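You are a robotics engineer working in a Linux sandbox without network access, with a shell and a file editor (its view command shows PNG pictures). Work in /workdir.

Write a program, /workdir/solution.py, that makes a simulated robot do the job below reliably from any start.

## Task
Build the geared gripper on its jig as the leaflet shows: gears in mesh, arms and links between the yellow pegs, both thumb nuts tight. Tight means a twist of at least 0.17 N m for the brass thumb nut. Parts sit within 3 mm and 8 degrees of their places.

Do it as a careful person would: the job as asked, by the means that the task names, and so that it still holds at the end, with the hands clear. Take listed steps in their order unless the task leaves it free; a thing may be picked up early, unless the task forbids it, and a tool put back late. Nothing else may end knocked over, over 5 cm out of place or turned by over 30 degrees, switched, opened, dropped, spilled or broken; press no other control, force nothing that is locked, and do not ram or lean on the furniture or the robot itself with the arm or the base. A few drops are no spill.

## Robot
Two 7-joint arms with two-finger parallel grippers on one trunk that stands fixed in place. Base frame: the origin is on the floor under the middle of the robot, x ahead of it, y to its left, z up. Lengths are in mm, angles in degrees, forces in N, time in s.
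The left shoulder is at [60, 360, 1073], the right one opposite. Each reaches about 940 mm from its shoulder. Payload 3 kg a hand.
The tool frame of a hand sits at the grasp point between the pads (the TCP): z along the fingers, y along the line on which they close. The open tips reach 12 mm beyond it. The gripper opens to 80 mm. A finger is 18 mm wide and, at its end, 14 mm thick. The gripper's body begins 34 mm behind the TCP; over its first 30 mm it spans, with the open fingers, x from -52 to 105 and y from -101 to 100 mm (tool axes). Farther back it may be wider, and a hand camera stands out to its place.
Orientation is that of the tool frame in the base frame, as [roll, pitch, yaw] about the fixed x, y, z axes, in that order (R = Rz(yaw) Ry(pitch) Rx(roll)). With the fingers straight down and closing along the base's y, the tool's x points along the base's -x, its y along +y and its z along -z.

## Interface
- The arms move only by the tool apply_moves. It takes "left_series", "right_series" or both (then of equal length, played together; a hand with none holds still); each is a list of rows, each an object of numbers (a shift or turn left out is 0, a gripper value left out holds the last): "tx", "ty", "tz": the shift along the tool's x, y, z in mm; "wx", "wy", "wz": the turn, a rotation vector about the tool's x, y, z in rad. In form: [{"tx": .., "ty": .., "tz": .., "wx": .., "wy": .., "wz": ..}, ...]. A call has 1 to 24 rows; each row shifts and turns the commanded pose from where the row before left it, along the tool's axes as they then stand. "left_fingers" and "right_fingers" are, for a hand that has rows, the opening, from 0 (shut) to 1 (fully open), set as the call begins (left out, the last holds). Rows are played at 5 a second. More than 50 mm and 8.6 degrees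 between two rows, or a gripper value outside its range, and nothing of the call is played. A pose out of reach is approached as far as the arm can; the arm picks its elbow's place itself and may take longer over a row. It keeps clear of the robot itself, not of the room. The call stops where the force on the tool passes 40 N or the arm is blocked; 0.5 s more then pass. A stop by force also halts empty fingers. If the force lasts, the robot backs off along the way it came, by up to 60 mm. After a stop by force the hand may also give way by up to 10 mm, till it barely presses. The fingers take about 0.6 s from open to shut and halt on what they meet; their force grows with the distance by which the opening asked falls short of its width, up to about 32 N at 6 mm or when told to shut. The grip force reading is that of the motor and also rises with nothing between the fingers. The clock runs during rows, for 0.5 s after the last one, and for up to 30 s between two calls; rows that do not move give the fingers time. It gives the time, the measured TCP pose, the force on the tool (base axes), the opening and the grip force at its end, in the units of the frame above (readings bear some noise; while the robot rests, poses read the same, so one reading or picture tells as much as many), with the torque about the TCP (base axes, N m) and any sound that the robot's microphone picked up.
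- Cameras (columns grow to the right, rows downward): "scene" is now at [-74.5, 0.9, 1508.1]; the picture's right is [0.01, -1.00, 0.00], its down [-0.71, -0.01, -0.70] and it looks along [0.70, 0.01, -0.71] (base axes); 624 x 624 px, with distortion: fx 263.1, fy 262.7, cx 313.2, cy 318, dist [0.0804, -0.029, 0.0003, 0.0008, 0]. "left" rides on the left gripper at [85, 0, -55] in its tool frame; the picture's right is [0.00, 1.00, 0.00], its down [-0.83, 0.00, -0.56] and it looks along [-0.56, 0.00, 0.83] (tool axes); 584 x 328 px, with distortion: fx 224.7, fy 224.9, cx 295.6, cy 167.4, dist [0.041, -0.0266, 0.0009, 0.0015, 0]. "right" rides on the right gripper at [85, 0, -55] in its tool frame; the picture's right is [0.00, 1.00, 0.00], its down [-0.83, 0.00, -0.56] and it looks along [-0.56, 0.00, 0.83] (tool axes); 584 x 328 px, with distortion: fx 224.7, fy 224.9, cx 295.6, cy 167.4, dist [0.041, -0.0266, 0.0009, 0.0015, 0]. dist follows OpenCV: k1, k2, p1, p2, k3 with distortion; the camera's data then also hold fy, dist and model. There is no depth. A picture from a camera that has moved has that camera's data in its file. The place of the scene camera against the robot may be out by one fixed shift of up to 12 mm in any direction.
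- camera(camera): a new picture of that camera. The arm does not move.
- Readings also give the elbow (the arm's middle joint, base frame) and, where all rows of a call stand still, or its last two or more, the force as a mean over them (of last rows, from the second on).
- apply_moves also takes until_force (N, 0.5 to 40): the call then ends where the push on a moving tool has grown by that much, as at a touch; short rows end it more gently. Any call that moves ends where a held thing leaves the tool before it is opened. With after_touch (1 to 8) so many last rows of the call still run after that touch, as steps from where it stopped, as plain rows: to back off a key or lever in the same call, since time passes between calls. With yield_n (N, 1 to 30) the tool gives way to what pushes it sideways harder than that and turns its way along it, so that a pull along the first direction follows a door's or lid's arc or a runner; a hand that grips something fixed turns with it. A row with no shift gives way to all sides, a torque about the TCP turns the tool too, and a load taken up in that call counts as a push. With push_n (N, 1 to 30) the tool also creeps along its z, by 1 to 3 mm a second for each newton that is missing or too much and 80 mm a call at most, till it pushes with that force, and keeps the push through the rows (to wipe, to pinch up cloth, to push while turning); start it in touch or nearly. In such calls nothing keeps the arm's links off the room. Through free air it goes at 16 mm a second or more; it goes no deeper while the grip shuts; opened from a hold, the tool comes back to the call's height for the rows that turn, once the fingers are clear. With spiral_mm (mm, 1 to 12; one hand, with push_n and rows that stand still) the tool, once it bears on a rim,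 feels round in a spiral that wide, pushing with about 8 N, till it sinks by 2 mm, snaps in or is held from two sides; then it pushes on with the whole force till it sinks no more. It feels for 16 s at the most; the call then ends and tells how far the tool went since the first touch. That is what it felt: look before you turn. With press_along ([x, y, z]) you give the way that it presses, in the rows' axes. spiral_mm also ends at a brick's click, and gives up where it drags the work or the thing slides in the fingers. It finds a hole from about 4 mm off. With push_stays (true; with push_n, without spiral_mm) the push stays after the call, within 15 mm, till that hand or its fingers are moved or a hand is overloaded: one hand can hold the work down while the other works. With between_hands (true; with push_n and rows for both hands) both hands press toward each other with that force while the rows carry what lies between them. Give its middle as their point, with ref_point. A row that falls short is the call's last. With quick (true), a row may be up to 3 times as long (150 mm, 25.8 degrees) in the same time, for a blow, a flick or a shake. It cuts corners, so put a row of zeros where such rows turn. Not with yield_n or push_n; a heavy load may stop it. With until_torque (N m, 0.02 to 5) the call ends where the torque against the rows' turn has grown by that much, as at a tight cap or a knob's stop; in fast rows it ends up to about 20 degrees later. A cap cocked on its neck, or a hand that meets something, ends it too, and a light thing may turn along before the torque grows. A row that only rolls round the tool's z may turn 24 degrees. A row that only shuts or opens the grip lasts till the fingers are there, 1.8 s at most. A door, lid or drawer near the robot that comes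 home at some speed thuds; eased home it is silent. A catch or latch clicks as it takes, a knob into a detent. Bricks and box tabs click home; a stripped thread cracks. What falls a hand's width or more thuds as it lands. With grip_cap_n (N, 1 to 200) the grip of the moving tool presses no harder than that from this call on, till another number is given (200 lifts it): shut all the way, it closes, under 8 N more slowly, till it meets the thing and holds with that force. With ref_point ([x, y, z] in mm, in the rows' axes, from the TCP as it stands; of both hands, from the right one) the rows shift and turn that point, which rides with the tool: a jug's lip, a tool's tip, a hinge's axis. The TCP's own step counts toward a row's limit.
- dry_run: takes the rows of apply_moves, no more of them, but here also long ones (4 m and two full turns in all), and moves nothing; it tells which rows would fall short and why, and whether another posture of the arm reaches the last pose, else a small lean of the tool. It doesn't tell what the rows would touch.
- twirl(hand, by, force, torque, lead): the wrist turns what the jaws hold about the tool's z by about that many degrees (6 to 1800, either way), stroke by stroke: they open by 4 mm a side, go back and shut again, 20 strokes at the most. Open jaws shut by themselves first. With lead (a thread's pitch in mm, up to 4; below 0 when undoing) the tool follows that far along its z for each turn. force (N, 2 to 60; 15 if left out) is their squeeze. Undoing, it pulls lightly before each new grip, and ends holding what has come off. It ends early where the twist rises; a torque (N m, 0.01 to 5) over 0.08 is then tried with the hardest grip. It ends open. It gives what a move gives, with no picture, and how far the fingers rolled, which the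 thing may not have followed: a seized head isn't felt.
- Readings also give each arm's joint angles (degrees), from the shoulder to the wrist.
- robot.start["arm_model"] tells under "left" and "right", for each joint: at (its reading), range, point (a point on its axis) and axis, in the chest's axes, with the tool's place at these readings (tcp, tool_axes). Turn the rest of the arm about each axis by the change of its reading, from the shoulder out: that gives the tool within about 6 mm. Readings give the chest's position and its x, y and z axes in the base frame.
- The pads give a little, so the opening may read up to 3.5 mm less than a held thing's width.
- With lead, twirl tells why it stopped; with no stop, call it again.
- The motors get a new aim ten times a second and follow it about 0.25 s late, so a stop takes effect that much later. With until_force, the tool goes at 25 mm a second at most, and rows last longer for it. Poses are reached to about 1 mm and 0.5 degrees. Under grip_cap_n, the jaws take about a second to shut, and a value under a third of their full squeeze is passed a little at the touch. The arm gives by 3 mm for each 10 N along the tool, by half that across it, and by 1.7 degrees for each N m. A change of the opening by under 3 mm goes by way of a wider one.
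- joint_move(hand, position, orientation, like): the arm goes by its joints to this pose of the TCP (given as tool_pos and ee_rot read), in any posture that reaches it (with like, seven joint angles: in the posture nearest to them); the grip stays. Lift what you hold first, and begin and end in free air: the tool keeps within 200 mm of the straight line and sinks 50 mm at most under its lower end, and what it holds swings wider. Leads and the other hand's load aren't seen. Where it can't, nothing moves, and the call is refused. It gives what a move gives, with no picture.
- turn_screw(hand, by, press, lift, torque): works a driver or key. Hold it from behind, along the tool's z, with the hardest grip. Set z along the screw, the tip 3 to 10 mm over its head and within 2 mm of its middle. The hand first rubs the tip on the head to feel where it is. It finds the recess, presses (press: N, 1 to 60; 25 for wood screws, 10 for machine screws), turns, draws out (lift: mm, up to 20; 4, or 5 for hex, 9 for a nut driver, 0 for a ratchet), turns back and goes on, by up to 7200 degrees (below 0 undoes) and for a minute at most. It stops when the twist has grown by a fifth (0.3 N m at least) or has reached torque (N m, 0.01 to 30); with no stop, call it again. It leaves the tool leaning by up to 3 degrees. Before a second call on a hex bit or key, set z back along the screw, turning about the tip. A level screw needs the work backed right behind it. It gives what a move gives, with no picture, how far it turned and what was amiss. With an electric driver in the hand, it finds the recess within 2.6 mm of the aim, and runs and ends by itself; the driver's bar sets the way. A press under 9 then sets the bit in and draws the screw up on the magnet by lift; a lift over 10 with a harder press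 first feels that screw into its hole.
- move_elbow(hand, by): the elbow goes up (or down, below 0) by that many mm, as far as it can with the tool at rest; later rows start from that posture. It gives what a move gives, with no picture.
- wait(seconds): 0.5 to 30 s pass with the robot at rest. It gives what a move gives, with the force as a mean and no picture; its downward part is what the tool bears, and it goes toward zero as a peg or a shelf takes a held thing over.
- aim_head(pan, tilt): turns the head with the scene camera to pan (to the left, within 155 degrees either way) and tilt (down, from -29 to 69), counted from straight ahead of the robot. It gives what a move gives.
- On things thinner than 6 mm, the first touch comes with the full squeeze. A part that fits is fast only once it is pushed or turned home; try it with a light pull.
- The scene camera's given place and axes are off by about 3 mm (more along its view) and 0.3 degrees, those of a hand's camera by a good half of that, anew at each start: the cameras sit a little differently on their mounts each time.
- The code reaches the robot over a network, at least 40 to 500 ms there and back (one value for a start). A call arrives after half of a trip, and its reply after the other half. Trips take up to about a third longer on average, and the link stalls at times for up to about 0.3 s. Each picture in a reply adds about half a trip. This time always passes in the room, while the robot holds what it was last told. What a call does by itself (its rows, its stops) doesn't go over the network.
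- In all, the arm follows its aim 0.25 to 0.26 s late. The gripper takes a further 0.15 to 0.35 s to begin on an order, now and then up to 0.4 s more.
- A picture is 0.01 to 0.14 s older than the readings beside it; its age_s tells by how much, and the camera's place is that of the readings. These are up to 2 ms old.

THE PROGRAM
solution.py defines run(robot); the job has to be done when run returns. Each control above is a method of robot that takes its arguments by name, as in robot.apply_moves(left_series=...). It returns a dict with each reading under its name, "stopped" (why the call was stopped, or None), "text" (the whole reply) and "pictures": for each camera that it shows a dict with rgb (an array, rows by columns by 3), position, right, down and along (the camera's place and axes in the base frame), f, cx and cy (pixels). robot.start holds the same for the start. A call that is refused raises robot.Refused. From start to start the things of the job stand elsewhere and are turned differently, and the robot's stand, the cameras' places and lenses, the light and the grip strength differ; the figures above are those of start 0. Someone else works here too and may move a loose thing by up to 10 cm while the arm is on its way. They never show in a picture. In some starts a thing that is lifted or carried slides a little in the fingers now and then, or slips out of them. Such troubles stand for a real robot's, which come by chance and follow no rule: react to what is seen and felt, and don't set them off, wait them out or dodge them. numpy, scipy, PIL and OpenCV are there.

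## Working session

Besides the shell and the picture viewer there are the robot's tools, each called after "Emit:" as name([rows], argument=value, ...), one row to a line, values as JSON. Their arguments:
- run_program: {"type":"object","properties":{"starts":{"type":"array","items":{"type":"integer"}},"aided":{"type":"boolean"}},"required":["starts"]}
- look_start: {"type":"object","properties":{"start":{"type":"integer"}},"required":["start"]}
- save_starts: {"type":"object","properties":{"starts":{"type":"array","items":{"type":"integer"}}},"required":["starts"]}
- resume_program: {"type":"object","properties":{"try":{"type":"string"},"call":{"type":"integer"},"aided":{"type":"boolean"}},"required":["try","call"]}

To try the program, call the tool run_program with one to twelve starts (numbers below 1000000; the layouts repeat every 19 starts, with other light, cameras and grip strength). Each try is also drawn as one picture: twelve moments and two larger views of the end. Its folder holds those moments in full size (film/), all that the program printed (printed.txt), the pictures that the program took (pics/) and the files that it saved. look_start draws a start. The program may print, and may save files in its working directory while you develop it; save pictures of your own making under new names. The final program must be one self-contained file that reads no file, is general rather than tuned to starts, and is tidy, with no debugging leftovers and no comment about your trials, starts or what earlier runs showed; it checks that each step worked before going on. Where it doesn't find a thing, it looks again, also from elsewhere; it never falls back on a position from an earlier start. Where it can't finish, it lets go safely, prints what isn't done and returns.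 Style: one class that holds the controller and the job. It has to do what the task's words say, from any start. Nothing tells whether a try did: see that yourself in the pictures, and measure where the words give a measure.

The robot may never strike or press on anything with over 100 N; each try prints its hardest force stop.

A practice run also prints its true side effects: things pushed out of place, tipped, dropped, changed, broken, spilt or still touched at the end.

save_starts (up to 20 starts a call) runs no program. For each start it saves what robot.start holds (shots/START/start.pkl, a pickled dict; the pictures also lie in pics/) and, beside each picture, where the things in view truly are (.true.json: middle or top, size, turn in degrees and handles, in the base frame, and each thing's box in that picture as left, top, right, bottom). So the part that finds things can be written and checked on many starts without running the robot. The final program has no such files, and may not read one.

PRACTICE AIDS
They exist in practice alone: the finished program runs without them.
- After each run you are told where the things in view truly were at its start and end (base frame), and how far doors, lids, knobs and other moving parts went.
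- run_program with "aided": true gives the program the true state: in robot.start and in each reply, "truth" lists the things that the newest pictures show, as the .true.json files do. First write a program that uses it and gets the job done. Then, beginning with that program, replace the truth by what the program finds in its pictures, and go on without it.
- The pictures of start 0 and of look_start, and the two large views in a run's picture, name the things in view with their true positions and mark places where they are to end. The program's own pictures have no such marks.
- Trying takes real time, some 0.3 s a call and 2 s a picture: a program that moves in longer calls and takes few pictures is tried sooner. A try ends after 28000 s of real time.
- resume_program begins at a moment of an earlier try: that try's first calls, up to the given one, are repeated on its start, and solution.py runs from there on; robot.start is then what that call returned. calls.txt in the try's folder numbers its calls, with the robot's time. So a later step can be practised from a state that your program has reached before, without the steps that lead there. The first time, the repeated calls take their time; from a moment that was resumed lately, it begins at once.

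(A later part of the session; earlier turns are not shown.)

```bash
cd /workdir; sed -n 1,420p src/d_job.py
```

```text
# ---------------------------------------------------------------- the job


def seat(kind, place, z=0.0, yaw=0.0, entry=18.3, wiggle=0.6):
    """A part's place in the jig's frame; entry is how far above it the part first meets a pin."""
    return Record(kind=kind, pose=frame(*place, z, yaw), entry=entry, wiggle=wiggle)


# In the order of the leaflet.
SEATS = {
    "left gear arm": seat("gear arm", GEAR_PIN, yaw=ARM_ANGLE),
    "right gear arm": seat("gear arm", np.multiply(GEAR_PIN, (1, -1)), yaw=-ARM_ANGLE, wiggle=1.5),
    "pinion": seat("pinion", PINION_PIN, entry=14, wiggle=3),
    "left link": seat("link", LINK_PIN, yaw=ARM_ANGLE),
    "right link": seat("link", np.multiply(LINK_PIN, (1, -1)), yaw=-ARM_ANGLE),
    "left jaw": seat("left jaw", polar(ARM, ARM_ANGLE) + GEAR_PIN, THICKNESS, entry=12),
    "right jaw": seat("right jaw", (polar(ARM, ARM_ANGLE) + GEAR_PIN) * (1, -1), THICKNESS, entry=12),
    "cover": seat("cover", (0, 0), COVER_SEAT, entry=17.7),
    "front nut": seat("nut", STUDS[0], COVER_SEAT + THICKNESS, entry=9.2),
    "rear nut": seat("nut", STUDS[1], COVER_SEAT + THICKNESS, entry=9.2),
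}
HOVER, MOST_DROP, DRAG_COST = 55.0, 3.6, 9.0
TIGHT, PITCH, THREAD = 0.26, 1.0, 6.2
# Where a part is tried that does not slip over its pins: shift, its direction, and share of the wiggle.
PROBES = [(0, 0, 0)] * 2 + [(0.6, 150 * k, (1, 0, -1)[k % 3]) for k in range(6)] \
    + [(1.1, 30 + 150 * k, (0, 1, -1)[k % 3]) for k in range(7)]
# A held part may sink, or pivot about the pads.
SINK, SLIDE, PADS = (0, 0, 5, 0, 0, 0), (0, 0, 5, 0, 15, 0), frame(z=-PAD)


class Builder:
    """Works with one hand at a time while the other is parked. A setback raises RuntimeError."""

    def __init__(self, robot):
        self.robot, self.state = robot, robot.start
        self.hand = "right"
        self.correction = {hand: np.eye(4) for hand in SIDES}
        self.bias = {hand: (camera_pose(robot.start["pictures"][hand]) @ inv(CAMERA))[:3, 3] - self.read("tool_pos", hand)
                     for hand in SIDES}
        self.aim, self.readings, self.setbacks = self.pose(), 1, 0
        self.jig = self.chart = self.held = None
        self.loose, self.lost, self.misses, self.done = [], [], [], []
        self.mounted, self.turns = {}, {}
        self.trim = {hand: np.zeros(3) for hand in SIDES}

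    # ------------------------------------------------------------ moving

    def read(self, name, hand=None):
        return np.array(self.state[f"{hand or self.hand}_{name}"], float)

    def pose(self):
        return frame(*self.read("tool_pos") + self.bias[self.hand], *self.read("ee_rot")[::-1]) @ TOOL

    def play(self, rows, opening=None, **options):
        """Plays rows; tells whether they ran to their end."""
        if opening is not None:
            options[self.hand + "_fingers"] = min(opening / OPEN, 1.0)
        for first in range(0, len(rows), 24):
            self.state = self.robot.apply_moves(**{self.hand + "_series": rows[first:first + 24]}, **options)
            if self.held and self.read("gripper_width") < self.held.width - 4:
                self.lost.append(thing(self.held.kind, self.pose() @ self.held.offset))
                self.held, self.aim = None, self.pose()
                raise RuntimeError(f"the {self.lost[-1].kind} slipped out of the fingers")
            if self.state["stopped"]:
                return False
        return True

    def follow(self, poses, rest=0, **options):
        """Moves through poses. The joints stick, so after short moves the aim is known as a mean of readings."""
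        ended = self.play([row(start, end) for start, end in zip(poses, poses[1:])] + [{}] * rest, **options)
        reached = self.pose()
        asked = poses[-1] if ended else min(poses, key=lambda pose: norm((pose - reached)[:3, 3]))
        steady = (ended or "until_force" in options) and near(poses[0], asked, 25, 5) and near(asked, reached, 3, 2)
        self.readings = min(self.readings + 1, 8) if steady else 1
        self.aim = between(asked, reached, 1 / self.readings)
        return ended

    def go(self, target, rest=0, **options):
        """Moves straight through free air."""
        for _ in range(3):
            if not self.follow(way(self.hand, self.aim, target, 25 if self.held else 45), rest, **options):
                self.play([{}])
                raise RuntimeError(f"the {self.hand} hand was stopped: {self.state['stopped']}")
            if near(self.pose(), target, 5, 3):
                return
        raise RuntimeError(f"the {self.hand} hand falls short of {target[:3, 3].round()}")

    def travel(self, target, **options):
        """Goes up, across by the shortest way that is clear, and down."""
        start, relief = self.pose(), self.relief()
        lowest = max(start[2, 3], target[2, 3], self.chart.table + 65)
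        detours = sorted(product((0, 20, 50, 100, 170), (0, 40, 80, 130)), key=sum)
        for margin, (lift, back) in [*product((5.0, 0.5), detours), (None, (max(0, self.chart.table + 240 - lowest), 80))]:
            ends = [raised(pose, lowest + lift - pose[2, 3]) for pose in (start, target)]
            route = [ends[0], frame(-back) @ ends[0], frame(-back) @ ends[1], ends[1]]
            if margin is None or self.is_clear(relief, route, margin):
                break
        for stop, following in zip(route, [*route[1:], target]):
            if not near(stop, self.pose(), 3, 2) and not near(stop, following, 3, 2):
                self.go(stop)
        self.go(target, rest=2, **options)

    def is_clear(self, relief, route, margin):
        points = hand_points(0, round(float(self.read("gripper_width"))), margin)
        load = corners(thing(self.held.kind, self.held.offset)) if self.held else np.zeros((1, 3))
        return all(clearance(relief, moved(pose, points)) > margin and clearance(relief, moved(pose, load)) > margin
                   for start, end in zip(route, route[1:]) for pose in way(self.hand, start, end, 12))

    def lower(self, target, pace, force):
        """Moves gently, until it meets this force; tells whether it got there."""
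        return self.follow(way(self.hand, self.aim, target, pace), until_force=force)

    def settle(self, target, pace):
        """Comes down on the target in stages, which steady the aim."""
        start = self.aim
        return all(self.lower(between(start, target, share), pace, 6) for share in (0.4, 0.7, 0.88, 1))

    def release(self, opening):
        self.held = None
        self.play([{}], opening=opening)

    def park(self):
        rest = frame(420, 470 * SIDES[self.hand], max(1000, self.chart.table + 260 if self.chart else 0))
        (self.travel if self.chart else self.go)(rest, opening=OPEN)
        self.state = self.robot.move_elbow(hand=self.hand, by=150)

    def use(self, hand):
        if hand != self.hand:
            self.park()
            self.hand = hand
            self.aim, self.readings = self.pose(), 1

    # ------------------------------------------------------------ seeing

    def assembly(self, without=None):
        return [self.jig] + [thing(SEATS[name].kind, self.jig.pose @ pose)
                             for name, pose in self.mounted.items() if name != without]

    def stock(self, kind):
        return [part for part in self.loose if part.kind == kind]

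    def relief(self, without=()):
        return make_relief(self.chart, self.assembly() + [part for part in self.loose if id(part) not in map(id, without)])

    def look(self):
        picture = self.robot.camera(camera=self.hand)["pictures"][self.hand]
        camera = camera_pose(picture)
        hand = camera @ inv(CAMERA)
        view = make_view(picture, camera @ self.correction[self.hand],
                         [Record(shape=fingers(self.read("gripper_width")), pose=hand)])
        view.hand = hand
        return view

    def load(self, view):
        return [thing(self.held.kind, view.hand @ self.held.offset)] if self.held else []

    def find_jig(self):
        start = self.pose()
        for y in (None, 0, -200, 200, 400):
            if y is not None:
                self.go(frame(560, y, start[2, 3]), rest=2)
            self.jig = spot_jig(self.look())
            if self.jig:
                return
        raise RuntimeError("the jig is not to be seen")

    def locate_jig(self, view, freedom=FLAT, without=None):
        """Follows the jig, which is not fixed to the table; a part that is not yet seated is left out."""
        things, others = self.assembly(without), self.load(view)
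        if without:
            others += [thing(SEATS[without].kind, raised(self.seat(without), lift)) for lift in (0, 3, 6)]
        pose, quality = fit([view], things, others, freedom)
        if quality < SURE["jig"]:
            guesses = search(view, things, self.jig.pose[2, 3], middle(self.jig), 120)
            pose, quality = max((fit([view], carried(things, guess), others, freedom, spans=(9, 5, 3, 2))
                                 for guess, _ in guesses), key=lambda result: result[1])
        if quality < SURE["jig"] * (0.7 if near(pose, self.jig.pose, 2.5, 1) else 1):
            raise RuntimeError("the jig is not where it was")
        self.jig = thing("jig", pose)

    def station(self, turn, height, back, place=None):
        """A pose from which the hand's camera looks at a place on the table, or at the jig."""
        centre = frame(*(self.jig.pose[:2, 3] if place is None else place[:2]), self.jig.pose[2, 3] + height)
        return drawn_in(self.hand, centre @ frame(yaw=bearing(self.hand, centre) + turn) @ frame(-back))

    def feel_height(self):
        """Touches a bare spot of the jig's plate with the shut fingers."""
        for height in (130, 90):
            self.go(drawn_in(self.hand, raised(self.jig.pose, height)), rest=2)
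            self.locate_jig(self.look(), (30, 30, 30, 30, 0, 0))
        spot = self.jig.pose @ frame(-20, 48 * SIDES[self.hand], TIP + 35)
        self.go(spot, opening=0)
        if self.lower(raised(spot, -60), 2, 3):
            raise RuntimeError("the fingers do not meet the jig")
        self.jig.pose[2, 3] = self.pose()[2, 3] - TIP
        self.go(raised(self.aim, 70))
        self.chart = make_chart(self.jig)

    def calibrate(self):
        """Finds how the hand's camera sits on its mount, from several views of the jig."""
        x, y, z = self.jig.pose[:3, 3]
        stations = [self.station(*where) for where in ((0, 150, 30), (-55, 92, 10), (0, 62, 0), (55, 92, 10))]
        views, poses = [], []
        for station in stations + [frame(x - 55, y + 110 * SIDES[self.hand], z + 150)]:
            self.go(drawn_in(self.hand, station), rest=2, opening=OPEN)
            views.append(self.look())
            self.locate_jig(views[-1], (30, 30, 10, 30, 0, 0))
            poses.append(self.jig.pose.copy())
            self.jig.pose[2, 3] = z
        self.correction[self.hand], self.jig.pose, quality = adjust_camera(views, poses, self.jig.pose)
        if quality < 0.6:
            self.correction[self.hand] = np.eye(4)
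            raise RuntimeError("the views of the jig do not agree")
        for view in views:
            carve(self.chart, view, [self.jig])

    def scan(self, anew=None):
        """Brings the list of loose parts and the chart up to date with what the hand sees."""
        view = self.look()
        if in_sight(view, self.jig)[0] > 0.6 and fit([view], self.assembly(), self.load(view), spans=[3])[1] < 0.3:
            self.locate_jig(view)
        view.occluders += self.load(view)
        fixed, known, doubtful = self.assembly(), [], []
        for part in self.loose:
            others = fixed + [other for other in self.loose if other is not part]
            shown, coloured = in_sight(view, part, others)
            part.fresh = False
            if shown < 0.75 and part is not anew or norm(middle(part) - view.pose[:3, 3]) > 380:
                known.append(part)
                continue
            pose, quality = fit([view], [part], others)
            if quality > SURE[part.kind] and part is not anew:
                part.pose = pose
                known.append(part)
            elif coloured > 0.45 and part is not anew:
                doubtful.append(part)
        found = detect(view, PARTS, self.chart.table, fixed + known)
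        for part in found:
            part.fresh = norm(middle(part) - view.pose[:3, 3]) < 230
        self.loose = known + found + [part for part in doubtful
                                      if all(norm(middle(part) - middle(new)) > 25 for new in found)]
        carve(self.chart, view, fixed + self.loose)

    def check(self, part):
        """Looks afresh for a part below the hand; one that does not show counts as lost."""
        count = len(self.stock(part.kind))
        self.scan(anew=part)
        self.lost += [part] * (len(self.stock(part.kind)) < count)

    def survey(self, wanted=None, turn=0):
        """Looks over the hand's side of the table, until a part of the wanted kind is known."""
        side, (x, y, _) = SIDES[self.hand], middle(self.jig)
        for ahead, aside, height, yaw in LOOKOUTS:
            if self.stock(wanted):
                return
            self.travel(drawn_in(self.hand, frame(x + ahead, y + side * aside, self.chart.table + height,
                                                  side * yaw + turn)), opening=OPEN)
            self.scan()

    def hunt(self, kind, place):
        """Looks from three sides for a part near this place that may lie askew; gives it, or None."""
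        relief, table, views = self.relief(), self.chart.table, []
        for turn, height, back in (0, 92, 10), (-60, 80, 45), (60, 80, 45):
            turn += 12 * (0, 1, -1)[self.setbacks % 3]
            stations = [self.station(turn, height + more, back + more, place) for more in range(0, 121, 20)]
            self.travel(next((pose for pose in stations if self.is_clear(relief, [pose, pose], 3)), stations[-1]),
                        opening=OPEN)
            views.append(self.look())
        across = np.arange(-105, 106, 3)
        space = np.stack(np.meshgrid(place[0] + across, place[1] + across, table + np.arange(3, 66, 3)), -1)
        bare = make_relief(self.chart, []).heights[::CELL, ::CELL] < table + 45
        return find_stray(views, kind, self.assembly() + self.loose, space, at_height(self.chart.ground[bare], table))

    def seek(self, kind):
        """Sees to lost parts, then looks about until a part of this kind is known to lie on the table."""
        self.retrieve()
        for turn in (0, 35, -35):
            for hand in sorted(SIDES, key=lambda other: other != self.hand):
                if not self.stock(kind):
                    self.use(hand)
                    self.survey(kind, turn)
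            if not self.stock(kind):
                self.lost.append(thing(kind, self.jig.pose))
                self.retrieve()
        if not self.stock(kind):
            raise RuntimeError(f"no {kind} is to be seen")

    def retrieve(self):
        """Finds each lost part, and lays it on the table unless it lies there."""
        while self.lost:
            part = self.hunt(self.lost[-1].kind, middle(self.lost[-1]))
            if part and (lean(part.pose) > 4 or middle(part)[2] > self.chart.table + THICKNESS / 2 + 2):
                self.lost[-1] = part
                takes = self.takes(part, rescues(part.kind))
                if not takes:
                    raise RuntimeError(f"no hand has room to take the {part.kind} from where it fell")
                take = min(takes, key=lambda take: take.cost + lean(take.stance.pose) / 6)
                self.use(take.hand)
                self.travel(raised(take.stance.pose, HOVER), opening=take.stance.opening)
                self.grip(take)
            elif part:
                self.loose.append(thing(part.kind, frame(*part.pose[:2, 3], self.chart.table, heading(part.pose))))
            self.lost.pop()
            if self.held:
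                self.put_down()

    # ------------------------------------------------------------ planning

    def seat(self, name):
        """Where a part is to go, as its mounted neighbours lie."""
        pose, mounted = SEATS[name].pose, self.mounted
        if name == "right gear arm":
            pose = pose @ frame(yaw=np.clip(ARM_ANGLE - heading(mounted["left gear arm"]), -0.7, 0.7))
        elif name == "pinion":
            pose = pose @ frame(yaw=-1.5 * (heading(mounted["right gear arm"]) + ARM_ANGLE))
        elif name.endswith("link"):
            pose = frame(*pose[:3, 3], heading(mounted[name.replace("link", "gear arm")]))
        elif name.endswith("jaw"):
            side = name.split()[0]
            first, second = (complex(*moved(mounted[f"{side} {part}"], (ARM, 0, 0))[:2]) for part in ("gear arm", "link"))
            span = complex(JAW_SPAN[0], JAW_SPAN[1] * SIDES[side])
            centre = (first + second) / 2
            pose = (frame(centre.real, centre.imag, THICKNESS, np.angle((second - first) / span, deg=True))
                    @ frame(-span.real / 2, -span.imag / 2))
        return self.jig.pose @ pose

    def takes(self, part, grasps, without=()):
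        """The ways to take a part from where it lies, cheapest first."""
        found = holds(self.relief([part, *without]), part.kind, part.pose, grasps)
        for take in found:
            take.part, take.onward, take.drag = part, None, None
            if take.stance.lift:
                take.grasp = grasp_at(raised(take.grasp.pose, take.stance.lift), take.grasp.width)
            away = norm((take.stance.pose - self.pose())[:2, 3]) / 100 \
                + abs(wrap(heading(take.stance.pose) - heading(self.pose()))) / 30
            take.cost += 1.5 if take.hand != self.hand else min(away, 1.0)
            take.cost += 6 * sum(near(take.stance.pose, miss, 6, 8) for miss in self.misses)
        return sorted(found, key=lambda take: take.cost)

    def fetches(self, part, without=()):
        """The ways to get a part away from where it lies: by a pinch, else by drawing it along."""
        found = self.takes(part, pinches(part.kind), without)
        if all(take.cost > DRAG_COST for take in found):
            for take in self.takes(part, presses(part.kind), without)[:4]:
                take.cost, take.drag = take.cost + DRAG_COST, self.way_out(take, without)
                found += [take] * (take.drag is not None)
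        return sorted(found, key=lambda take: take.cost)

    def way_out(self, take, without):
        """The shift that best draws a part into the open under a fingertip, or None."""
        part, relief = take.part, self.relief([take.part, *without])
        room, hand = elbow_room(self.chart, relief, 45), moved(take.stance.pose, hand_points(OPEN, OPEN, 0.5))
        best, most = None, room(middle(part)[None])[0] + 15
        for direction in range(0, 360, 15):
            for distance in range(5, 111, 5):
                step = frame(*polar(distance, direction))
                if clearance(relief, moved(step, np.vstack([hand, corners(part) + (0, 0, 1)]))) < 0:
                    break
                gain = min(room(moved(step, [middle(part)]))[0], 110) - distance / 20
                if gain > most and room(moved(step, corners(part))).all():
                    best, most = step, gain
        return best

    def plan(self, name):
        """The part to take next and how; one that can't go straight to its seat is first laid elsewhere."""
        kind = SEATS[name].kind
        self.seek(kind)
        parts = self.stock(kind)
        mounts = holds(self.relief(), kind, self.seat(name), GRASPS[kind], MOST_DROP)
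        if not mounts:
            raise RuntimeError(f"no hand has room to mount the {name}")
        direct = [(take.cost + mount.stance.cost, take) for part in parts
                  for take, mount in product(self.takes(part, GRASPS[kind]), mounts)
                  if take.hand == mount.hand and take.grasp is mount.grasp and take.stance.cost < ROOM[-1][2]]
        if direct:
            return min(direct, key=lambda option: option[0])[1]
        takes = sorted((take for part in parts for take in self.fetches(part)), key=lambda take: take.cost)
        for take in takes[:8]:
            take.onward = mounts[:8]
            if take.drag is not None or self.free_spot(take.part, take.hand, take.grasp, take.onward):
                return take
        for part, other in product(parts, self.loose):
            if not takes and 0 < norm(middle(other) - middle(part)) < 150 and self.fetches(part, [other]):
                takes = self.fetches(other)
        if not takes:
            raise RuntimeError(f"no hand has room to take the {kind}")
        takes[0].onward = []
        return takes[0]

    def free_spot(self, part, hand, grasp, onward):
        """A stance that lays a part on the bare table, such that one of the onward holds can take it."""
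        relief, best = self.relief([part]), None
        room, home = elbow_room(self.chart, relief, 1), thing(part.kind, frame())
        spots = self.chart.ground[::6, ::6].reshape(-1, 2)
        handy = moved(self.jig.pose, (-20, 0, 0))[:2]
        for spot in sorted(spots[room(spots) > 20], key=lambda spot: norm(spot - handy))[:120]:
            for yaw in sorted(range(0, SYMMETRY.get(part.kind, 360), 30), key=lambda yaw: abs(wrap(yaw))):
                pose = frame(*spot, self.chart.table, yaw) @ frame(*-middle(home)[:2])
                if room(moved(pose, corners(home))).min() < 12:
                    continue
                down = best_stance(relief, hand, part.kind, pose, grasp, 0.5)
                ups = [(best_stance(relief, hold.hand, part.kind, pose, hold.grasp), hold) for hold in onward if down]
                costs = [up.cost + hold.cost - onward[0].cost for up, hold in ups if up] if onward else [0]
                if down and costs and (best is None or down.cost + min(costs) < best.cost):
                    best = Record(cost=down.cost + min(costs), pose=down.pose, opening=down.opening)
                    if best.cost < 1:
                        return best
        return best

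    # ------------------------------------------------------------ handling parts

    def pick(self, name):
        """Takes the next part for this seat, or draws it into the open, after a last look from right above it."""
        for _ in range(9):
            take = self.plan(name)
            hover = raised(take.stance.pose, HOVER)
            if take.part.fresh and take.hand == self.hand and near(self.pose(), hover, 25, 25):
                take.part.fresh = False
                self.go(hover, opening=take.stance.opening, rest=2)
                (self.grip if take.drag is None else self.drag)(take)
```

```bash
cd /workdir; sed -n 421,900p src/d_job.py
```

```text
                return take
            self.use(take.hand)
            self.travel(hover, opening=OPEN)
            self.check(take.part)
        raise RuntimeError(f"the {take.part.kind} does not stay in sight")

    def drag(self, take):
        target = take.stance.pose
        if not self.settle(raised(target, 4), 4):
            raise RuntimeError(f"the fingers met something beside the {take.part.kind}")
        if not self.lower(self.aim @ inv(take.grasp.skew), 0.4, 2.5):
            self.go(between(self.aim, raised(target, 4), 0.2))
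        if self.lower(raised(self.aim, -7), 0.5, 3):
            raise RuntimeError(f"the finger does not come to rest on the {take.part.kind}")
        self.follow(way(self.hand, self.aim, take.drag @ self.aim, 5), push_n=4)
        self.go(raised(self.aim, HOVER), rest=2)
        take.part.pose = take.drag @ take.part.pose
        self.check(take.part)

    def grip(self, take):
        part = take.part
        self.misses.append(take.stance.pose)
        if not self.settle(take.stance.pose, 4):
            raise RuntimeError(f"the fingers met something beside the {part.kind}")
        self.play([{}], opening=0)
        width = self.read("gripper_width")
        if not -3.5 < width - take.grasp.width < 1.5:
            self.release(take.stance.opening)
            raise RuntimeError(f"the fingers shut to {width} mm on the {part.kind}")
        self.misses.pop()
        self.loose = [other for other in self.loose if other is not part]
        self.held = Record(kind=part.kind, width=width, grasp=take.grasp)
        self.measure_hold(take.stance.pose)

    def measure_hold(self, target):
        """Notes how the part lies in the fingers while it still rests where it was."""
        view, held, others = self.look(), self.held, self.assembly() + self.loose
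        shove = inv(target) @ view.hand
        pose = target @ frame(y=shove[1, 3], yaw=heading(shove)) @ inv(held.grasp.pose)
        freedom = 3, 1, 0, 0 if held.kind in SYMMETRY else 1, 0, 0
        fitted, quality = fit([view], [thing(held.kind, pose)], others, freedom)
        pose = fitted if quality > SURE[held.kind] and near(fitted, pose, 3, 3) else pose
        held.offset = held.first = inv(view.hand) @ pose
        held.play = SINK if held.kind == "pinion" else SLIDE
        held.reference = inv(view.hand) @ fit([view], [thing(held.kind, pose)], others, held.play, view.hand @ PADS)[0]

    def check_hold(self, view):
        """Follows the part if it has slid in the fingers."""
        held, others = self.held, self.assembly() + self.loose
        expected = view.hand @ held.offset @ inv(held.first) @ held.reference
        pose, quality = fit([view], [thing(held.kind, expected)], others, held.play, view.hand @ PADS, (6, 3, 2))
        slid = inv(view.hand) @ pose @ inv(held.reference) @ held.first
        if quality > 0.7 * SURE[held.kind] and not near(slid, held.offset, 1.3, 2.5):
            held.offset = slid

    def put_down(self, onward=()):
        """Lays the held part on a free spot of the table."""
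        held = self.held
        for _ in range(3):
            grasp = grasp_at(inv(held.offset), held.grasp.width)
            spot = (self.free_spot(held, self.hand, grasp, onward) or self.free_spot(held, self.hand, grasp, ())
                    or self.free_spot(held, self.hand, held.grasp, ()))
            if not spot:
                raise RuntimeError(f"there is no free spot for the {held.kind}")
            if near(self.pose(), raised(spot.pose, HOVER), 10, 10):
                break
            self.travel(raised(spot.pose, HOVER))
            self.scan()
        self.travel(raised(spot.pose, HOVER))
        if self.lower(raised(spot.pose, 8), 5, 5):
            self.lower(raised(spot.pose, 0.3), 1, 3)
        lying = self.pose() @ held.offset
        self.release(spot.opening)
        self.loose.append(thing(held.kind, frame(*lying[:2, 3], self.chart.table, heading(lying))))
        self.go(raised(self.aim, HOVER))

    def approach(self, name):
        """The stance that holds the part on its seat, or as little above it as the fingers allow."""
        grasp = grasp_at(inv(self.held.offset), self.held.grasp.width)
        if self.held.kind == "nut":
            start = self.strokes(name)[0]
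            place = frame(*self.seat(name)[:3, 3], heading(start.pose) - heading(grasp.pose))
            return Record(pose=raised(place, THREAD) @ grasp.pose, opening=start.opening, lift=THREAD)
        found = best_stance(self.relief(), self.hand, self.held.kind, self.seat(name), grasp, MOST_DROP + 1.5)
        if not found:
            raise RuntimeError(f"there is no room to mount the {name} as it is held")
        return found

    def bring_over(self, name):
        """Holds the part just over its pins, by a close look at the jig and at the part."""
        for looks in range(5):
            target = self.approach(name)
            entry = raised(target.pose, SEATS[name].entry + 2 - target.lift)
            hover = raised(entry, 14)
            if looks and near(self.pose(), hover, 8, 6):
                break
            self.travel(hover)
            view = self.look()
            self.locate_jig(view)
            self.check_hold(view)
        else:
            raise RuntimeError(f"the place of the {name} does not hold still")
        self.go(hover)
        if not self.settle(entry, 2):
            raise RuntimeError(f"the {name} met something over its place")
        return target

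    def insert(self, name):
        """Slips the held part over its pins, shifting it a little whenever it comes to rest on something."""
        target, offset = self.bring_over(name), self.held.offset
        centre, deepest, probes = target.pose @ offset, self.aim[2, 3] - 2, list(PROBES)
        while probes:
            shift, direction, share = probes.pop(0)
            aim = centre @ frame(*polar(shift, direction), yaw=share * SEATS[name].wiggle) @ inv(offset)
            if self.state["stopped"]:
                self.lower(raised(aim, self.aim[2, 3] - aim[2, 3] + 2), 2, 8)
            if self.lower(aim, 0.5, 3.5) or self.pose()[2, 3] < aim[2, 3] + max(1.8, 3.2 - target.lift):
                return target
            if self.pose()[2, 3] < deepest - 1.2:
                deepest, probes = self.pose()[2, 3], PROBES[1:]
                centre[:2, 3] = (self.pose() @ offset)[:2, 3]
        raise RuntimeError(f"the {name} does not go down")

    def mount(self, name):
        target = self.insert(name)
        if SEATS[name].kind == "nut":
            self.held, self.mounted[name], self.turns[name] = None, SEATS[name].pose, 0.0
            self.lower(raised(self.aim, -1.5), 1, 10)
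        else:
            lying = inv(self.jig.pose) @ self.pose() @ self.held.offset
            self.release(target.opening)
            self.mounted[name] = frame(*lying[:2, 3], SEATS[name].pose[2, 3], heading(lying))

    def verify(self, name):
        """Sees that the part is on its seat, if need be from elsewhere, and notes how the mounted parts lie."""
        self.go(raised(self.aim, 35))
        self.play([{}, {}], opening=OPEN)
        for turn in (None, 0, 50, -50):
            if turn is not None:
                self.travel(self.station(turn, 90, 10))
            view = self.look()
            self.locate_jig(view)
            seated = {other: self.find_seated(view, other) for other in self.mounted}
            self.mounted.update({other: pose for other, pose in seated.items()
                                 if pose is not None and SEATS[other].kind not in ("cover", "nut")})
            if seated[name] is not None:
                return
        self.give_up(name)

    def give_up(self, name):
        self.lost.append(thing(SEATS[name].kind, self.jig.pose @ self.mounted.pop(name)))
        raise RuntimeError(f"the {name} is not on its seat")

    def find_seated(self, view, name):
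        """A mounted part's pose in the jig's frame, if the view shows it on its seat."""
        item, others = thing(SEATS[name].kind, self.jig.pose @ self.mounted[name]), self.assembly(name)
        pose, quality = fit([view], [item], others)
        off = inv(self.seat(name)) @ pose
        askew = abs(wrap(heading(off), SYMMETRY.get(item.kind, 360))) > (7.5 if item.kind in SYMMETRY else 3)
        if quality > SURE[item.kind] and in_sight(view, item, others)[0] > 0.5 and norm(off[:2, 3]) < 2.2 and not askew:
            return inv(self.jig.pose) @ pose
        return None

    # ------------------------------------------------------------ nuts

    def strokes(self, name):
        """The stances of the longest clockwise turn that the hand has room for on a nut, 10 degrees apart."""
        relief, grasp = make_relief(self.chart, self.assembly(name) + self.loose), GRASPS["nut"][0]
        place = self.seat(name)
        first = bearing(self.hand, place) - 45 * SIDES[self.hand] + 140
        options = [stance(relief, self.hand, frame(*place[:3, 3], first - turn) @ grasp.pose, grasp, MOST_DROP,
                          ROOM[2:3]) for turn in range(0, 281, 10)]
        longest = max((list(run) for free, run in groupby(options, bool) if free), key=len, default=[])
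        if len(longest) < 7:
            raise RuntimeError(f"there is no room to turn the {name}")
        return longest

    def turn(self, name, hub, angle, **options):
        """Turns the nut clockwise about the upright axis through hub, following its thread."""
        start, steps = self.aim, np.linspace(0, angle, int(np.ceil(angle / 6)) + 1)
        ended = self.follow([frame(*hub, -PITCH * step / 360, -step) @ frame(*-hub) @ start for step in steps], **options)
        self.turns[name] += (swing(self.hand, start) - swing(self.hand, self.pose())) / 360
        return ended

    def screw_down(self, name):
        """Spins the nut down stroke by stroke, then tightens it in small steps while reading the twist."""
        gripped, snug = self.read("gripper_width") < GRASPS["nut"][0].width + 1, False
        for _ in range(16):
            if not gripped:
                self.regrip(name)
            strokes, hub, twists = self.strokes(name), self.aim[:2, 3], []
            end = swing(self.hand, strokes[-1].pose)
            snug = snug or not self.turn(name, hub, swing(self.hand, self.aim) - end - 20, until_torque=0.1)
            while snug and swing(self.hand, self.aim) > end + 4 and max(twists, default=0) < TIGHT:
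                self.turn(name, hub, 3.5)
                twists.append(self.read("wrist_torque")[2])
                snug = len(twists) < 8 or np.mean(twists[-3:]) > 0.05
            self.release(strokes[0].opening)
            gripped = False
            if max(twists, default=0) >= TIGHT and self.turns[name] > THREAD / PITCH - 1.2:
                print(f"{name}: tight with {max(twists):.2f} N m after {self.turns[name]:.1f} turns")
                return
        raise RuntimeError(f"the {name} does not get tight")

    def regrip(self, name):
        """Swings the open hand back round the nut and grips it again, trimmed so as not to shove the jig."""
        start = self.strokes(name)[0]
        if norm((start.pose - self.aim)[:3, 3]) > 15:
            self.travel(raised(start.pose, 40), opening=start.opening)
        else:
            back = swing(self.hand, start.pose) - swing(self.hand, self.aim)
            self.follow([self.aim @ frame(yaw=turn) for turn in np.linspace(0, back, int(back / 23) + 2)], rest=1)
        before = self.seat(name)
        self.locate_jig(self.look(), without=name)
        creep, trim = (self.seat(name) - before)[:3, 3], self.trim[self.hand]
        trim[:] = np.clip(trim - 0.5 * creep * (norm(creep) < 3), -1.2, 1.2)
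        strokes = self.strokes(name)
        target = raised(frame(*trim) @ strokes[0].pose, max(option.lift for option in strokes) - strokes[0].lift + 0.8)
        if not all([self.lower(target, 2, 8), self.lower(target, 2, 8)]):
            raise RuntimeError(f"the fingers met something beside the {name}")
        self.play([{}], opening=0)
        if self.read("gripper_width") < GRASPS["nut"][0].width - 4:
            self.give_up(name)

    # ------------------------------------------------------------ the whole job

    def get_ready(self, hand):
        self.use(hand)
        if not self.chart:
            self.find_jig()
            self.feel_height()
        else:
            self.travel(self.station(0, 150, 30))
        self.calibrate()
        self.survey()

    def place(self, name):
        for _ in range(6):
            if name not in self.mounted:
                take = self.pick(name)
                if take.onward is None:
                    self.mount(name)
                elif self.held:
                    self.put_down(take.onward)
        if name not in self.mounted:
            raise RuntimeError(f"no grip on the {name} suits its seat")
        (self.screw_down if SEATS[name].kind == "nut" else self.verify)(name)
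        self.done.append(name)

    def let_go(self):
        """Gets the hand empty and up in free air."""
        if not self.held:
            self.release(self.read("gripper_width") + 6)
        self.go(raised(self.aim, max(0, self.chart.table + 85 - self.aim[2, 3]) if self.chart else 60))
        if self.held:
            self.put_down()

    def recover(self):
        self.let_go()
        if self.chart:
            self.go(raised(self.aim, 30), opening=OPEN, rest=2)
            (self.retrieve if self.lost else self.scan)()

    def persist(self, step, *arguments, tries=6):
        """Does a step, anew after each setback; tells whether it worked."""
        for attempt in range(tries):
            try:
                if attempt:
                    self.recover()
                step(*arguments)
                return True
            except (RuntimeError, self.robot.Refused) as setback:
                self.setbacks += 1
                print(setback)
        return False

    def build(self):
        self.use("left")
        if all(self.persist(self.get_ready, hand, tries=3) for hand in SIDES):
            all(self.persist(self.place, name) for name in SEATS)
        self.persist(self.let_go, tries=2)
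        self.persist(self.park, tries=2)
        missing = [name for name in SEATS if name not in self.done]
        print("not done: " + ", ".join(missing) if missing else "the gripper is built")


def run(robot):
    Builder(robot).build()
```

```bash
cd /workdir; cat dev/z_debug.py; cat dev/load.py; cat dev/sc2.py; cat dev/mk.sh dev/sc.sh dev/brief.sh; ls runs | tail -30
```

```text
# ======== development tracing ========
import traceback, time as _time, pickle as _pk
np.set_printoptions(precision=2, suppress=True, linewidth=200)
def _vec(p):
    return np.r_[p[:3, 3], Rotation.from_matrix(p[:3, :3]).as_euler('xyz', degrees=True)[::-1]].round(2).tolist()
_B = [None]; _N = [0]; _FITLOG = [False]
def _log(*a): print(f"[{_B[0].state['time_s']:6.1f} #{_N[0]}]", *a)
def _wrap(name, before=None, after=None, fitlog=False):
    old = getattr(Builder, name)
    def new(self, *a, **k):
        _B[0] = self
        if before: before(self, *a, **k)
        keep = _FITLOG[0]; _FITLOG[0] = name if fitlog else False
        try: r = old(self, *a, **k)
        finally: _FITLOG[0] = keep
        if after: after(self, r, *a, **k)
        return r
    setattr(Builder, name, new)
_fit = fit
def fit(views, things, *a, **k):
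    r = _fit(views, things, *a, **k)
    if _FITLOG[0]: _log('   fit', _FITLOG[0], things[0].kind, 'q %.2f' % r[1], _vec(inv(things[0].pose) @ r[0]))
    return r
def _truth(self, kind):
    n = {'link': 'straight link', 'pinion': 'drive pinion', 'cover': 'cover plate', 'nut': 'brass thumb nut', 'jig': 'gripper jig'}.get(kind, kind)
    return [(t['centre'], t['yaw'], t['tilt']) for t in getattr(self, 'truth', []) if t['name'] == n]
class _Spy:
    def __init__(s, r): s.r = r; s.start = r.start; s.Refused = r.Refused
    def __getattr__(s, n):
        def call(**k):
            _N[0] += 1; o = getattr(s.r, n)(**k)
            if n == 'camera':
                if 'truth' in o: _B[0].truth = o['truth']
                b = _B[0]
                _SHOTS.append(dict(n=_N[0], hand=b.hand, pic={k: v for k, v in o['pictures'][b.hand].items() if k != 'rgb'}, truth=o.get('truth'), cor=b.correction[b.hand], width=float(b.read('gripper_width')),
                                   jig=None if b.jig is None else b.jig.pose.copy(), mounted=dict(b.mounted), loose=[(p.kind, p.pose) for p in b.loose], held=(b.held.kind, getattr(b.held, 'offset', None)) if b.held else None))
            else:
                h = _B[0].hand
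                extra = [l for l in o['text'].split('\n') if l.strip() and not l.startswith(('left_', 'right_', 'chest', 'head', 'time', 'truth')) and 'allow a turn' not in l]
                if o['stopped'] or extra: _log('   reply', 'TOUCH' if 'as much as was asked' in str(o['stopped']) else 'TORQUE' if 'torque grew' in str(o['stopped']) else o['stopped'], [e[:160] for e in extra if e[:30] not in str(o['stopped']) and str(o['stopped'])[:30] not in e], o[h + '_tool_pos'], 'F', o[h + '_force'], 'T', o[h + '_wrist_torque'])
            return o
        return call
_SHOTS = []
_wrap('__init__')
_wrap('look')
_wrap('feel_height', after=lambda s, r: _log('jig', _vec(s.jig.pose)))
_wrap('calibrate', after=lambda s, r: _log('cal', s.hand, _vec(s.correction[s.hand]), 'jig', _vec(s.jig.pose)))
_wrap('scan', after=lambda s, r, anew=None: _log('scan', s.hand, ' '.join(f"{p.kind}{'*' * int(p.fresh)}({middle(p)[0]:.0f},{middle(p)[1]:.0f},{heading(p.pose):.0f})" for p in s.loose)))
_wrap('plan', after=lambda s, r, name: _log('plan', name, r.part.kind, r.hand, 'grasp', _vec(r.grasp.pose), 'at', _vec(r.stance.pose), 'cost %.1f' % r.cost, 'open', r.stance.opening, 'direct' if r.onward is None else 'VIA TABLE' if r.drag is None else 'DRAG'))
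_wrap('measure_hold', after=lambda s, r, *a: _log('held', s.held.kind, s.held.width, _vec(s.held.offset), 'ref', _vec(s.held.reference)), fitlog=True)
_wrap('check_hold', after=lambda s, r, *a: _log('hold', 'SLID' if s.held.offset is not s.held.first else 'same', _vec(s.held.offset), _truth(s, s.held.kind)), fitlog=True)
_wrap('locate_jig', fitlog=True)
_wrap('bring_over', after=lambda s, r, name: _log('over', name, 'err', ((s.pose() @ s.held.offset)[:2, 3] - s.seat(name)[:2, 3]), 'lift %.1f' % r.lift, 'open', r.opening))
_wrap('release', before=lambda s, o: _log('release', _vec(s.pose()), 'F', s.read('force'), 'w', s.read('gripper_width')))
_wrap('verify', after=lambda s, r, name: _log('verified', name, _vec(inv(SEATS[name].pose) @ s.mounted[name])))
_wrap('find_seated', fitlog=True)
_wrap('drag', before=lambda s, t: _log('drag', t.part.kind, _vec(t.drag)))
_wrap('turn', after=lambda s, r, *a, **k: _log('turn %.2f' % s.turns[a[0]], 'z %.1f' % s.pose()[2, 3], 'F', s.read('force'), 'T', s.read('wrist_torque')))
_wrap('travel', after=lambda s, r, *a, **k: _log('   joints', s.hand, _vec(s.pose())[:4], s.read('joint angles').tolist(), 'elbow', s.read('elbow').round().tolist()))
_wrap('park', after=lambda s, r: _log('   parked', s.hand, s.read('joint angles').tolist(), s.read('tool_pos').tolist()))
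_wrap('hunt', before=lambda s, k, p: _log('HUNT', k, p.round().tolist()), after=lambda s, r, k, p: _log('HUNTED', k, r and _vec(r.pose), r and middle(r).round(), sorted(_truth(s, k), key=lambda t: norm(np.array(t[0][:2]) - p[:2]))[:1]))
_wrap('grip', before=lambda s, t: _log('grip', t.hand, t.part.kind, 'grasp', _vec(t.grasp.pose), 'at', _vec(t.stance.pose), 'open', t.stance.opening) if s.lost else None)
_wrap('put_down', before=lambda s, *a: _log('put down'))
_wrap('recover', before=lambda s, *a: _log('RECOVER'))
_run = run
def run(robot):
    t0 = _time.process_time()
    try: _run(_Spy(robot))
    except Exception: traceback.print_exc(file=__import__('sys').stdout)
    b = _B[0]; _log('cpu', _time.process_time() - t0)
    _pk.dump(dict(shots=_SHOTS, chart=b.chart and vars(b.chart)), open('dbg.pkl', 'wb'))
_print = print; _LOGF = open('log.txt', 'w')
def print(*a, **k):
    _print(*a, file=_LOGF, flush=True)
    if not str(a[0]).startswith('['): _print(*a)
import pickle,glob,sys,time
src=''.join(open(f).read() for f in sorted(glob.glob('/workdir/src/[a-y]_*.py')))
open('/workdir/dev/main.py','w').write(src)
from main import *
import main
def campose(pic,cal=np.zeros(6)):
    T=np.eye(4); T[:3,:3]=Rotation.from_matrix(np.array([pic['right'],pic['down'],pic['along']]).T).as_matrix(); T[:3,3]=pic['position']; return T@frame(*cal)
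MOUNT=np.eye(4); MOUNT[:3,:3]=Rotation.from_matrix(np.array([[0,1,0],[.827,0,.5622],[.5622,0,-.827]]).T).as_matrix(); MOUNT[:3,3]=(-85,0,55)
def mkview(s,cal=np.zeros(6)):
    w=s['read'][s['hand']+'_gripper_width']; H=campose(s['pic'])@inv(MOUNT)
    return make_view(s['pic'],campose(s['pic'],cal),[Record(shape=fingers(w),pose=H)])
def shots(run): return {s['tag']:s for s in pickle.load(open(f'/workdir/runs/{run}/shots.pkl','rb'))}
def tpose(t):
    n=t['name']; x,y,z=t['centre']; a=t.get('yaw',0)
    if n=='gear arm': return thing('gear arm',frame(x,y,740,a)@frame(-14.3))
    if n=='straight link': return thing('link',frame(x,y,740,a)@frame(-22.3))
    if n=='cover plate': return thing('cover',frame(x,y,740,a+90)@frame(.85))
    if n=='brass thumb nut': return thing('nut',frame(x,y,740,a))
    if n=='drive pinion': return thing('pinion',frame(x,y,740,a))
    if n=='left jaw': return thing('left jaw',frame(x,y,740,a+90)@frame(-37.6,13.3))
    if n=='right jaw': return thing('right jaw',frame(x,y,740,a+90)@frame(-37.6,-13.3))
    if n=='gripper jig': return thing('jig',frame(x,y,757.8,a+90)@frame(-35))
def draw(view,things,sc=4,pad=14,others=(),size=None):
    P,E,N,n=trace(view,things,others,2)
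    allp=np.vstack([moved(t.pose,at_height(s.outline,z)) for t in things for s in t.shape for z in (s.low,s.high)]); u=project(view,allp)
    x0,y0=np.clip(u.min(0)-pad,0,(570,315)).astype(int); x1,y1=np.clip(u.max(0)+pad,10,600).astype(int)
    im=cv2.resize(np.clip(view.rgb[y0:y1,x0:x1]*1.3,0,255).astype(np.uint8),None,fx=sc,fy=sc,interpolation=cv2.INTER_CUBIC)
    f=lambda p:np.round(((p-[x0,y0]+.5)*sc-.5)).astype(np.int32)
    for t in list(things)+view.occluders:
        for s in t.shape:
            for r in [s.slices[0][a:b,:2] for a,b in zip(s.ends,s.ends[1:])]: cv2.polylines(im,[f(project(view,moved(t.pose,at_height(r,s.high))))],True,(0,255,255),1)
            cv2.polylines(im,[f(project(view,moved(t.pose,at_height(s.outline,s.low))))],True,(0,90,255),1)
    for e in f(E): cv2.circle(im,tuple(map(int,e)),1,(255,0,0),-1)
    return im[::-1,::-1]
def sheet(fn,ims,W=1560):
    rows=[[]];w=0
    for i in ims:
        i=i[:,:W]
        if w+i.shape[1]>W: rows.append([]); w=0
        rows[-1].append(i); w+=i.shape[1]
    out=[]
    for r in rows:
        h=max(i.shape[0] for i in r); r=np.hstack([np.pad(i,((0,h-i.shape[0]),(0,0),(0,0))) for i in r]); out.append(np.pad(r,((0,0),(0,W-r.shape[1]),(0,0))))
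    cv2.imwrite(fn,np.vstack(out)[...,::-1])
np.set_printoptions(precision=2,suppress=True,linewidth=170)

def dbg(run):
    run=glob.glob(f'/workdir/runs/{run}*')[0] if '/' not in run else run
    D=pickle.load(open(run+'/dbg.pkl','rb')); out={}
    F=sorted([f for f in glob.glob(run+'/pics/*.png') if not f.split('/')[-1].startswith('000')],key=lambda f:int(f.split('/')[-1].split('_')[0]))
    for s,f in zip(D['shots'],F):
        s['file']=f; out[s['n']]=s
    return out
def dview(s):
    p=dict(s['pic']); p['rgb']=cv2.imread(s['file'])[...,::-1]; c=camera_pose(p); H=c@inv(CAMERA)
    v=make_view(p,c@s['cor'],[Record(shape=fingers(s['width']),pose=H)]); v.hand=H
    v.jig=thing('jig',s['jig']) if s['jig'] is not None else None
    v.mounted={n:thing(SEATS[n].kind,s['jig']@q) for n,q in s['mounted'].items()}; v.loose=[thing(*l) for l in s['loose']]
    v.held=thing(s['held'][0],H@s['held'][1]) if s['held'] and s['held'][1] is not None else None
    return v
def full(v,sc=1.3): return cv2.resize(np.clip(v.rgb*1.2,0,255).astype(np.uint8)[::-1,::-1],None,fx=sc,fy=sc,interpolation=cv2.INTER_CUBIC)

def builder(run,n=None):
    run=glob.glob(f'/workdir/runs/{run}*')[0]
    D=pickle.load(open(run+'/dbg.pkl','rb')); s=[x for x in D['shots'] if n is None or x['n']<=n][-1]
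    b=Builder.__new__(Builder); b.chart=Record(**D['chart']); b.hand=s['hand']; b.jig=thing('jig',s['jig']); b.mounted=dict(s['mounted'])
    b.loose=[thing(*l) for l in s['loose']]; b.held=None; b.done=[]; b.misses=[]; b.lost=[]; b.aim=camera_pose(s['pic'])@inv(CAMERA); b.pose=lambda:b.aim
    return b
def relief_img(b,sc=1):
    r=b.relief(); h=r.heights-b.chart.table
    im=cv2.applyColorMap((np.clip(h,0,200)**.5*18).astype(np.uint8),cv2.COLORMAP_TURBO)[...,::-1].copy()
    im=im.transpose(1,0,2)[::-1,::-1]
    return np.ascontiguousarray(im[60:560,150:1130])

def rechart(b,run,upto=10**6):
    b.chart=make_chart(thing('jig',frame(*(b.chart.ground[0,0]+(340,640)),b.chart.table+JIG_HEIGHT)))
    for n,s in dbg(run).items():
        if 10<n<=upto and (n>22 and s['hand']=='left' or n>46):
            v=dview(s)
            if v.held is None: carve(b.chart,v,[v.jig,*v.mounted.values(),*v.loose])
def _drop(b,name,rng):
    """carries the held part toward its seat and lets it fall on the way"""
    held=b.held; start=b.pose()
    goal=frame(*b.seat(name)[:3,3],0)@frame(yaw=heading(b.seat(name)))@inv(held.offset)
    goal=frame(*goal[:2,3],b.chart.table+70,heading(start)); top=raised(start,b.chart.table+70-start[2,3])
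    if not b.is_clear(b.relief(),[top,goal],1): top,goal=raised(top,25),raised(goal,25)
    if not b.is_clear(b.relief(),[top,goal],1): goal=frame(-50)@goal
    b.go(top); poses=way(b.hand,top,goal,25); k=int(rng.integers(max(0,len(poses)-5),len(poses)))
    if k: b.follow(poses[:k+1])
    b.held=None
    more=poses[k:k+3]
    b.follow(more if len(more)>1 else more*2,opening=held.width+7)
    b.lost.append(thing(held.kind,b.pose()@held.offset))
def scenario(b):
    rng=np.random.default_rng(int(abs(b.read('tool_pos')).sum()*10)); b.use('left')
    for h in SIDES: b.get_ready(h)
    bring=Builder.bring_over; count={}
    def dropping(self,name):
        count[name]=count.get(name,0)+1
        if count[name]<=1+(name=='cover'):
            _drop(self,name,rng); _log('DROP',name); raise RuntimeError('dropped '+name)
        return bring(self,name)
    Builder.bring_over=dropping
    Builder.screw_down=lambda self,name:(self.turn(name,self.aim[:2,3],200),self.release(31),self.go(raised(self.aim,40)))
    for n in SEATS:
        if not b.persist(b.place,n,tries=5): break
    print('done',len(b.done))
#!/bin/bash
cd /workdir; cat src/[a-y]_*.py > solution.py
[ "$1" = final ] || cat dev/z_debug.py >> solution.py
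python -c "import ast;ast.parse(open('solution.py').read())" && wc -l solution.py
#!/bin/bash
# sc.sh scenario.py : solution.py runs scenario(builder) instead of the job
/workdir/dev/mk.sh; cat /workdir/dev/$1 >> /workdir/solution.py; echo "def _run(spy): scenario(Builder(spy))" >> /workdir/solution.py
#!/bin/bash
# brief.sh run-folder [regex]
grep -v "fit \|scan \|joints\|parked" /workdir/runs/$1/log.txt | grep -E "${2:-.}" | cut -c1-${3:-170}
009_start9
010_start0
011_start0
012_start0
013_start0
013_start2
014_start2
015_start2
015_start6
015_start9
016_start2
017_start12
017_start13
017_start4
017_start5
017_start7
017_start9
018_start5
019_start5
020_start5
021_start0
021_start10
021_start15
021_start17
021_start3
021_start6
022_start0
022_start10
022_start3
022_start6
```

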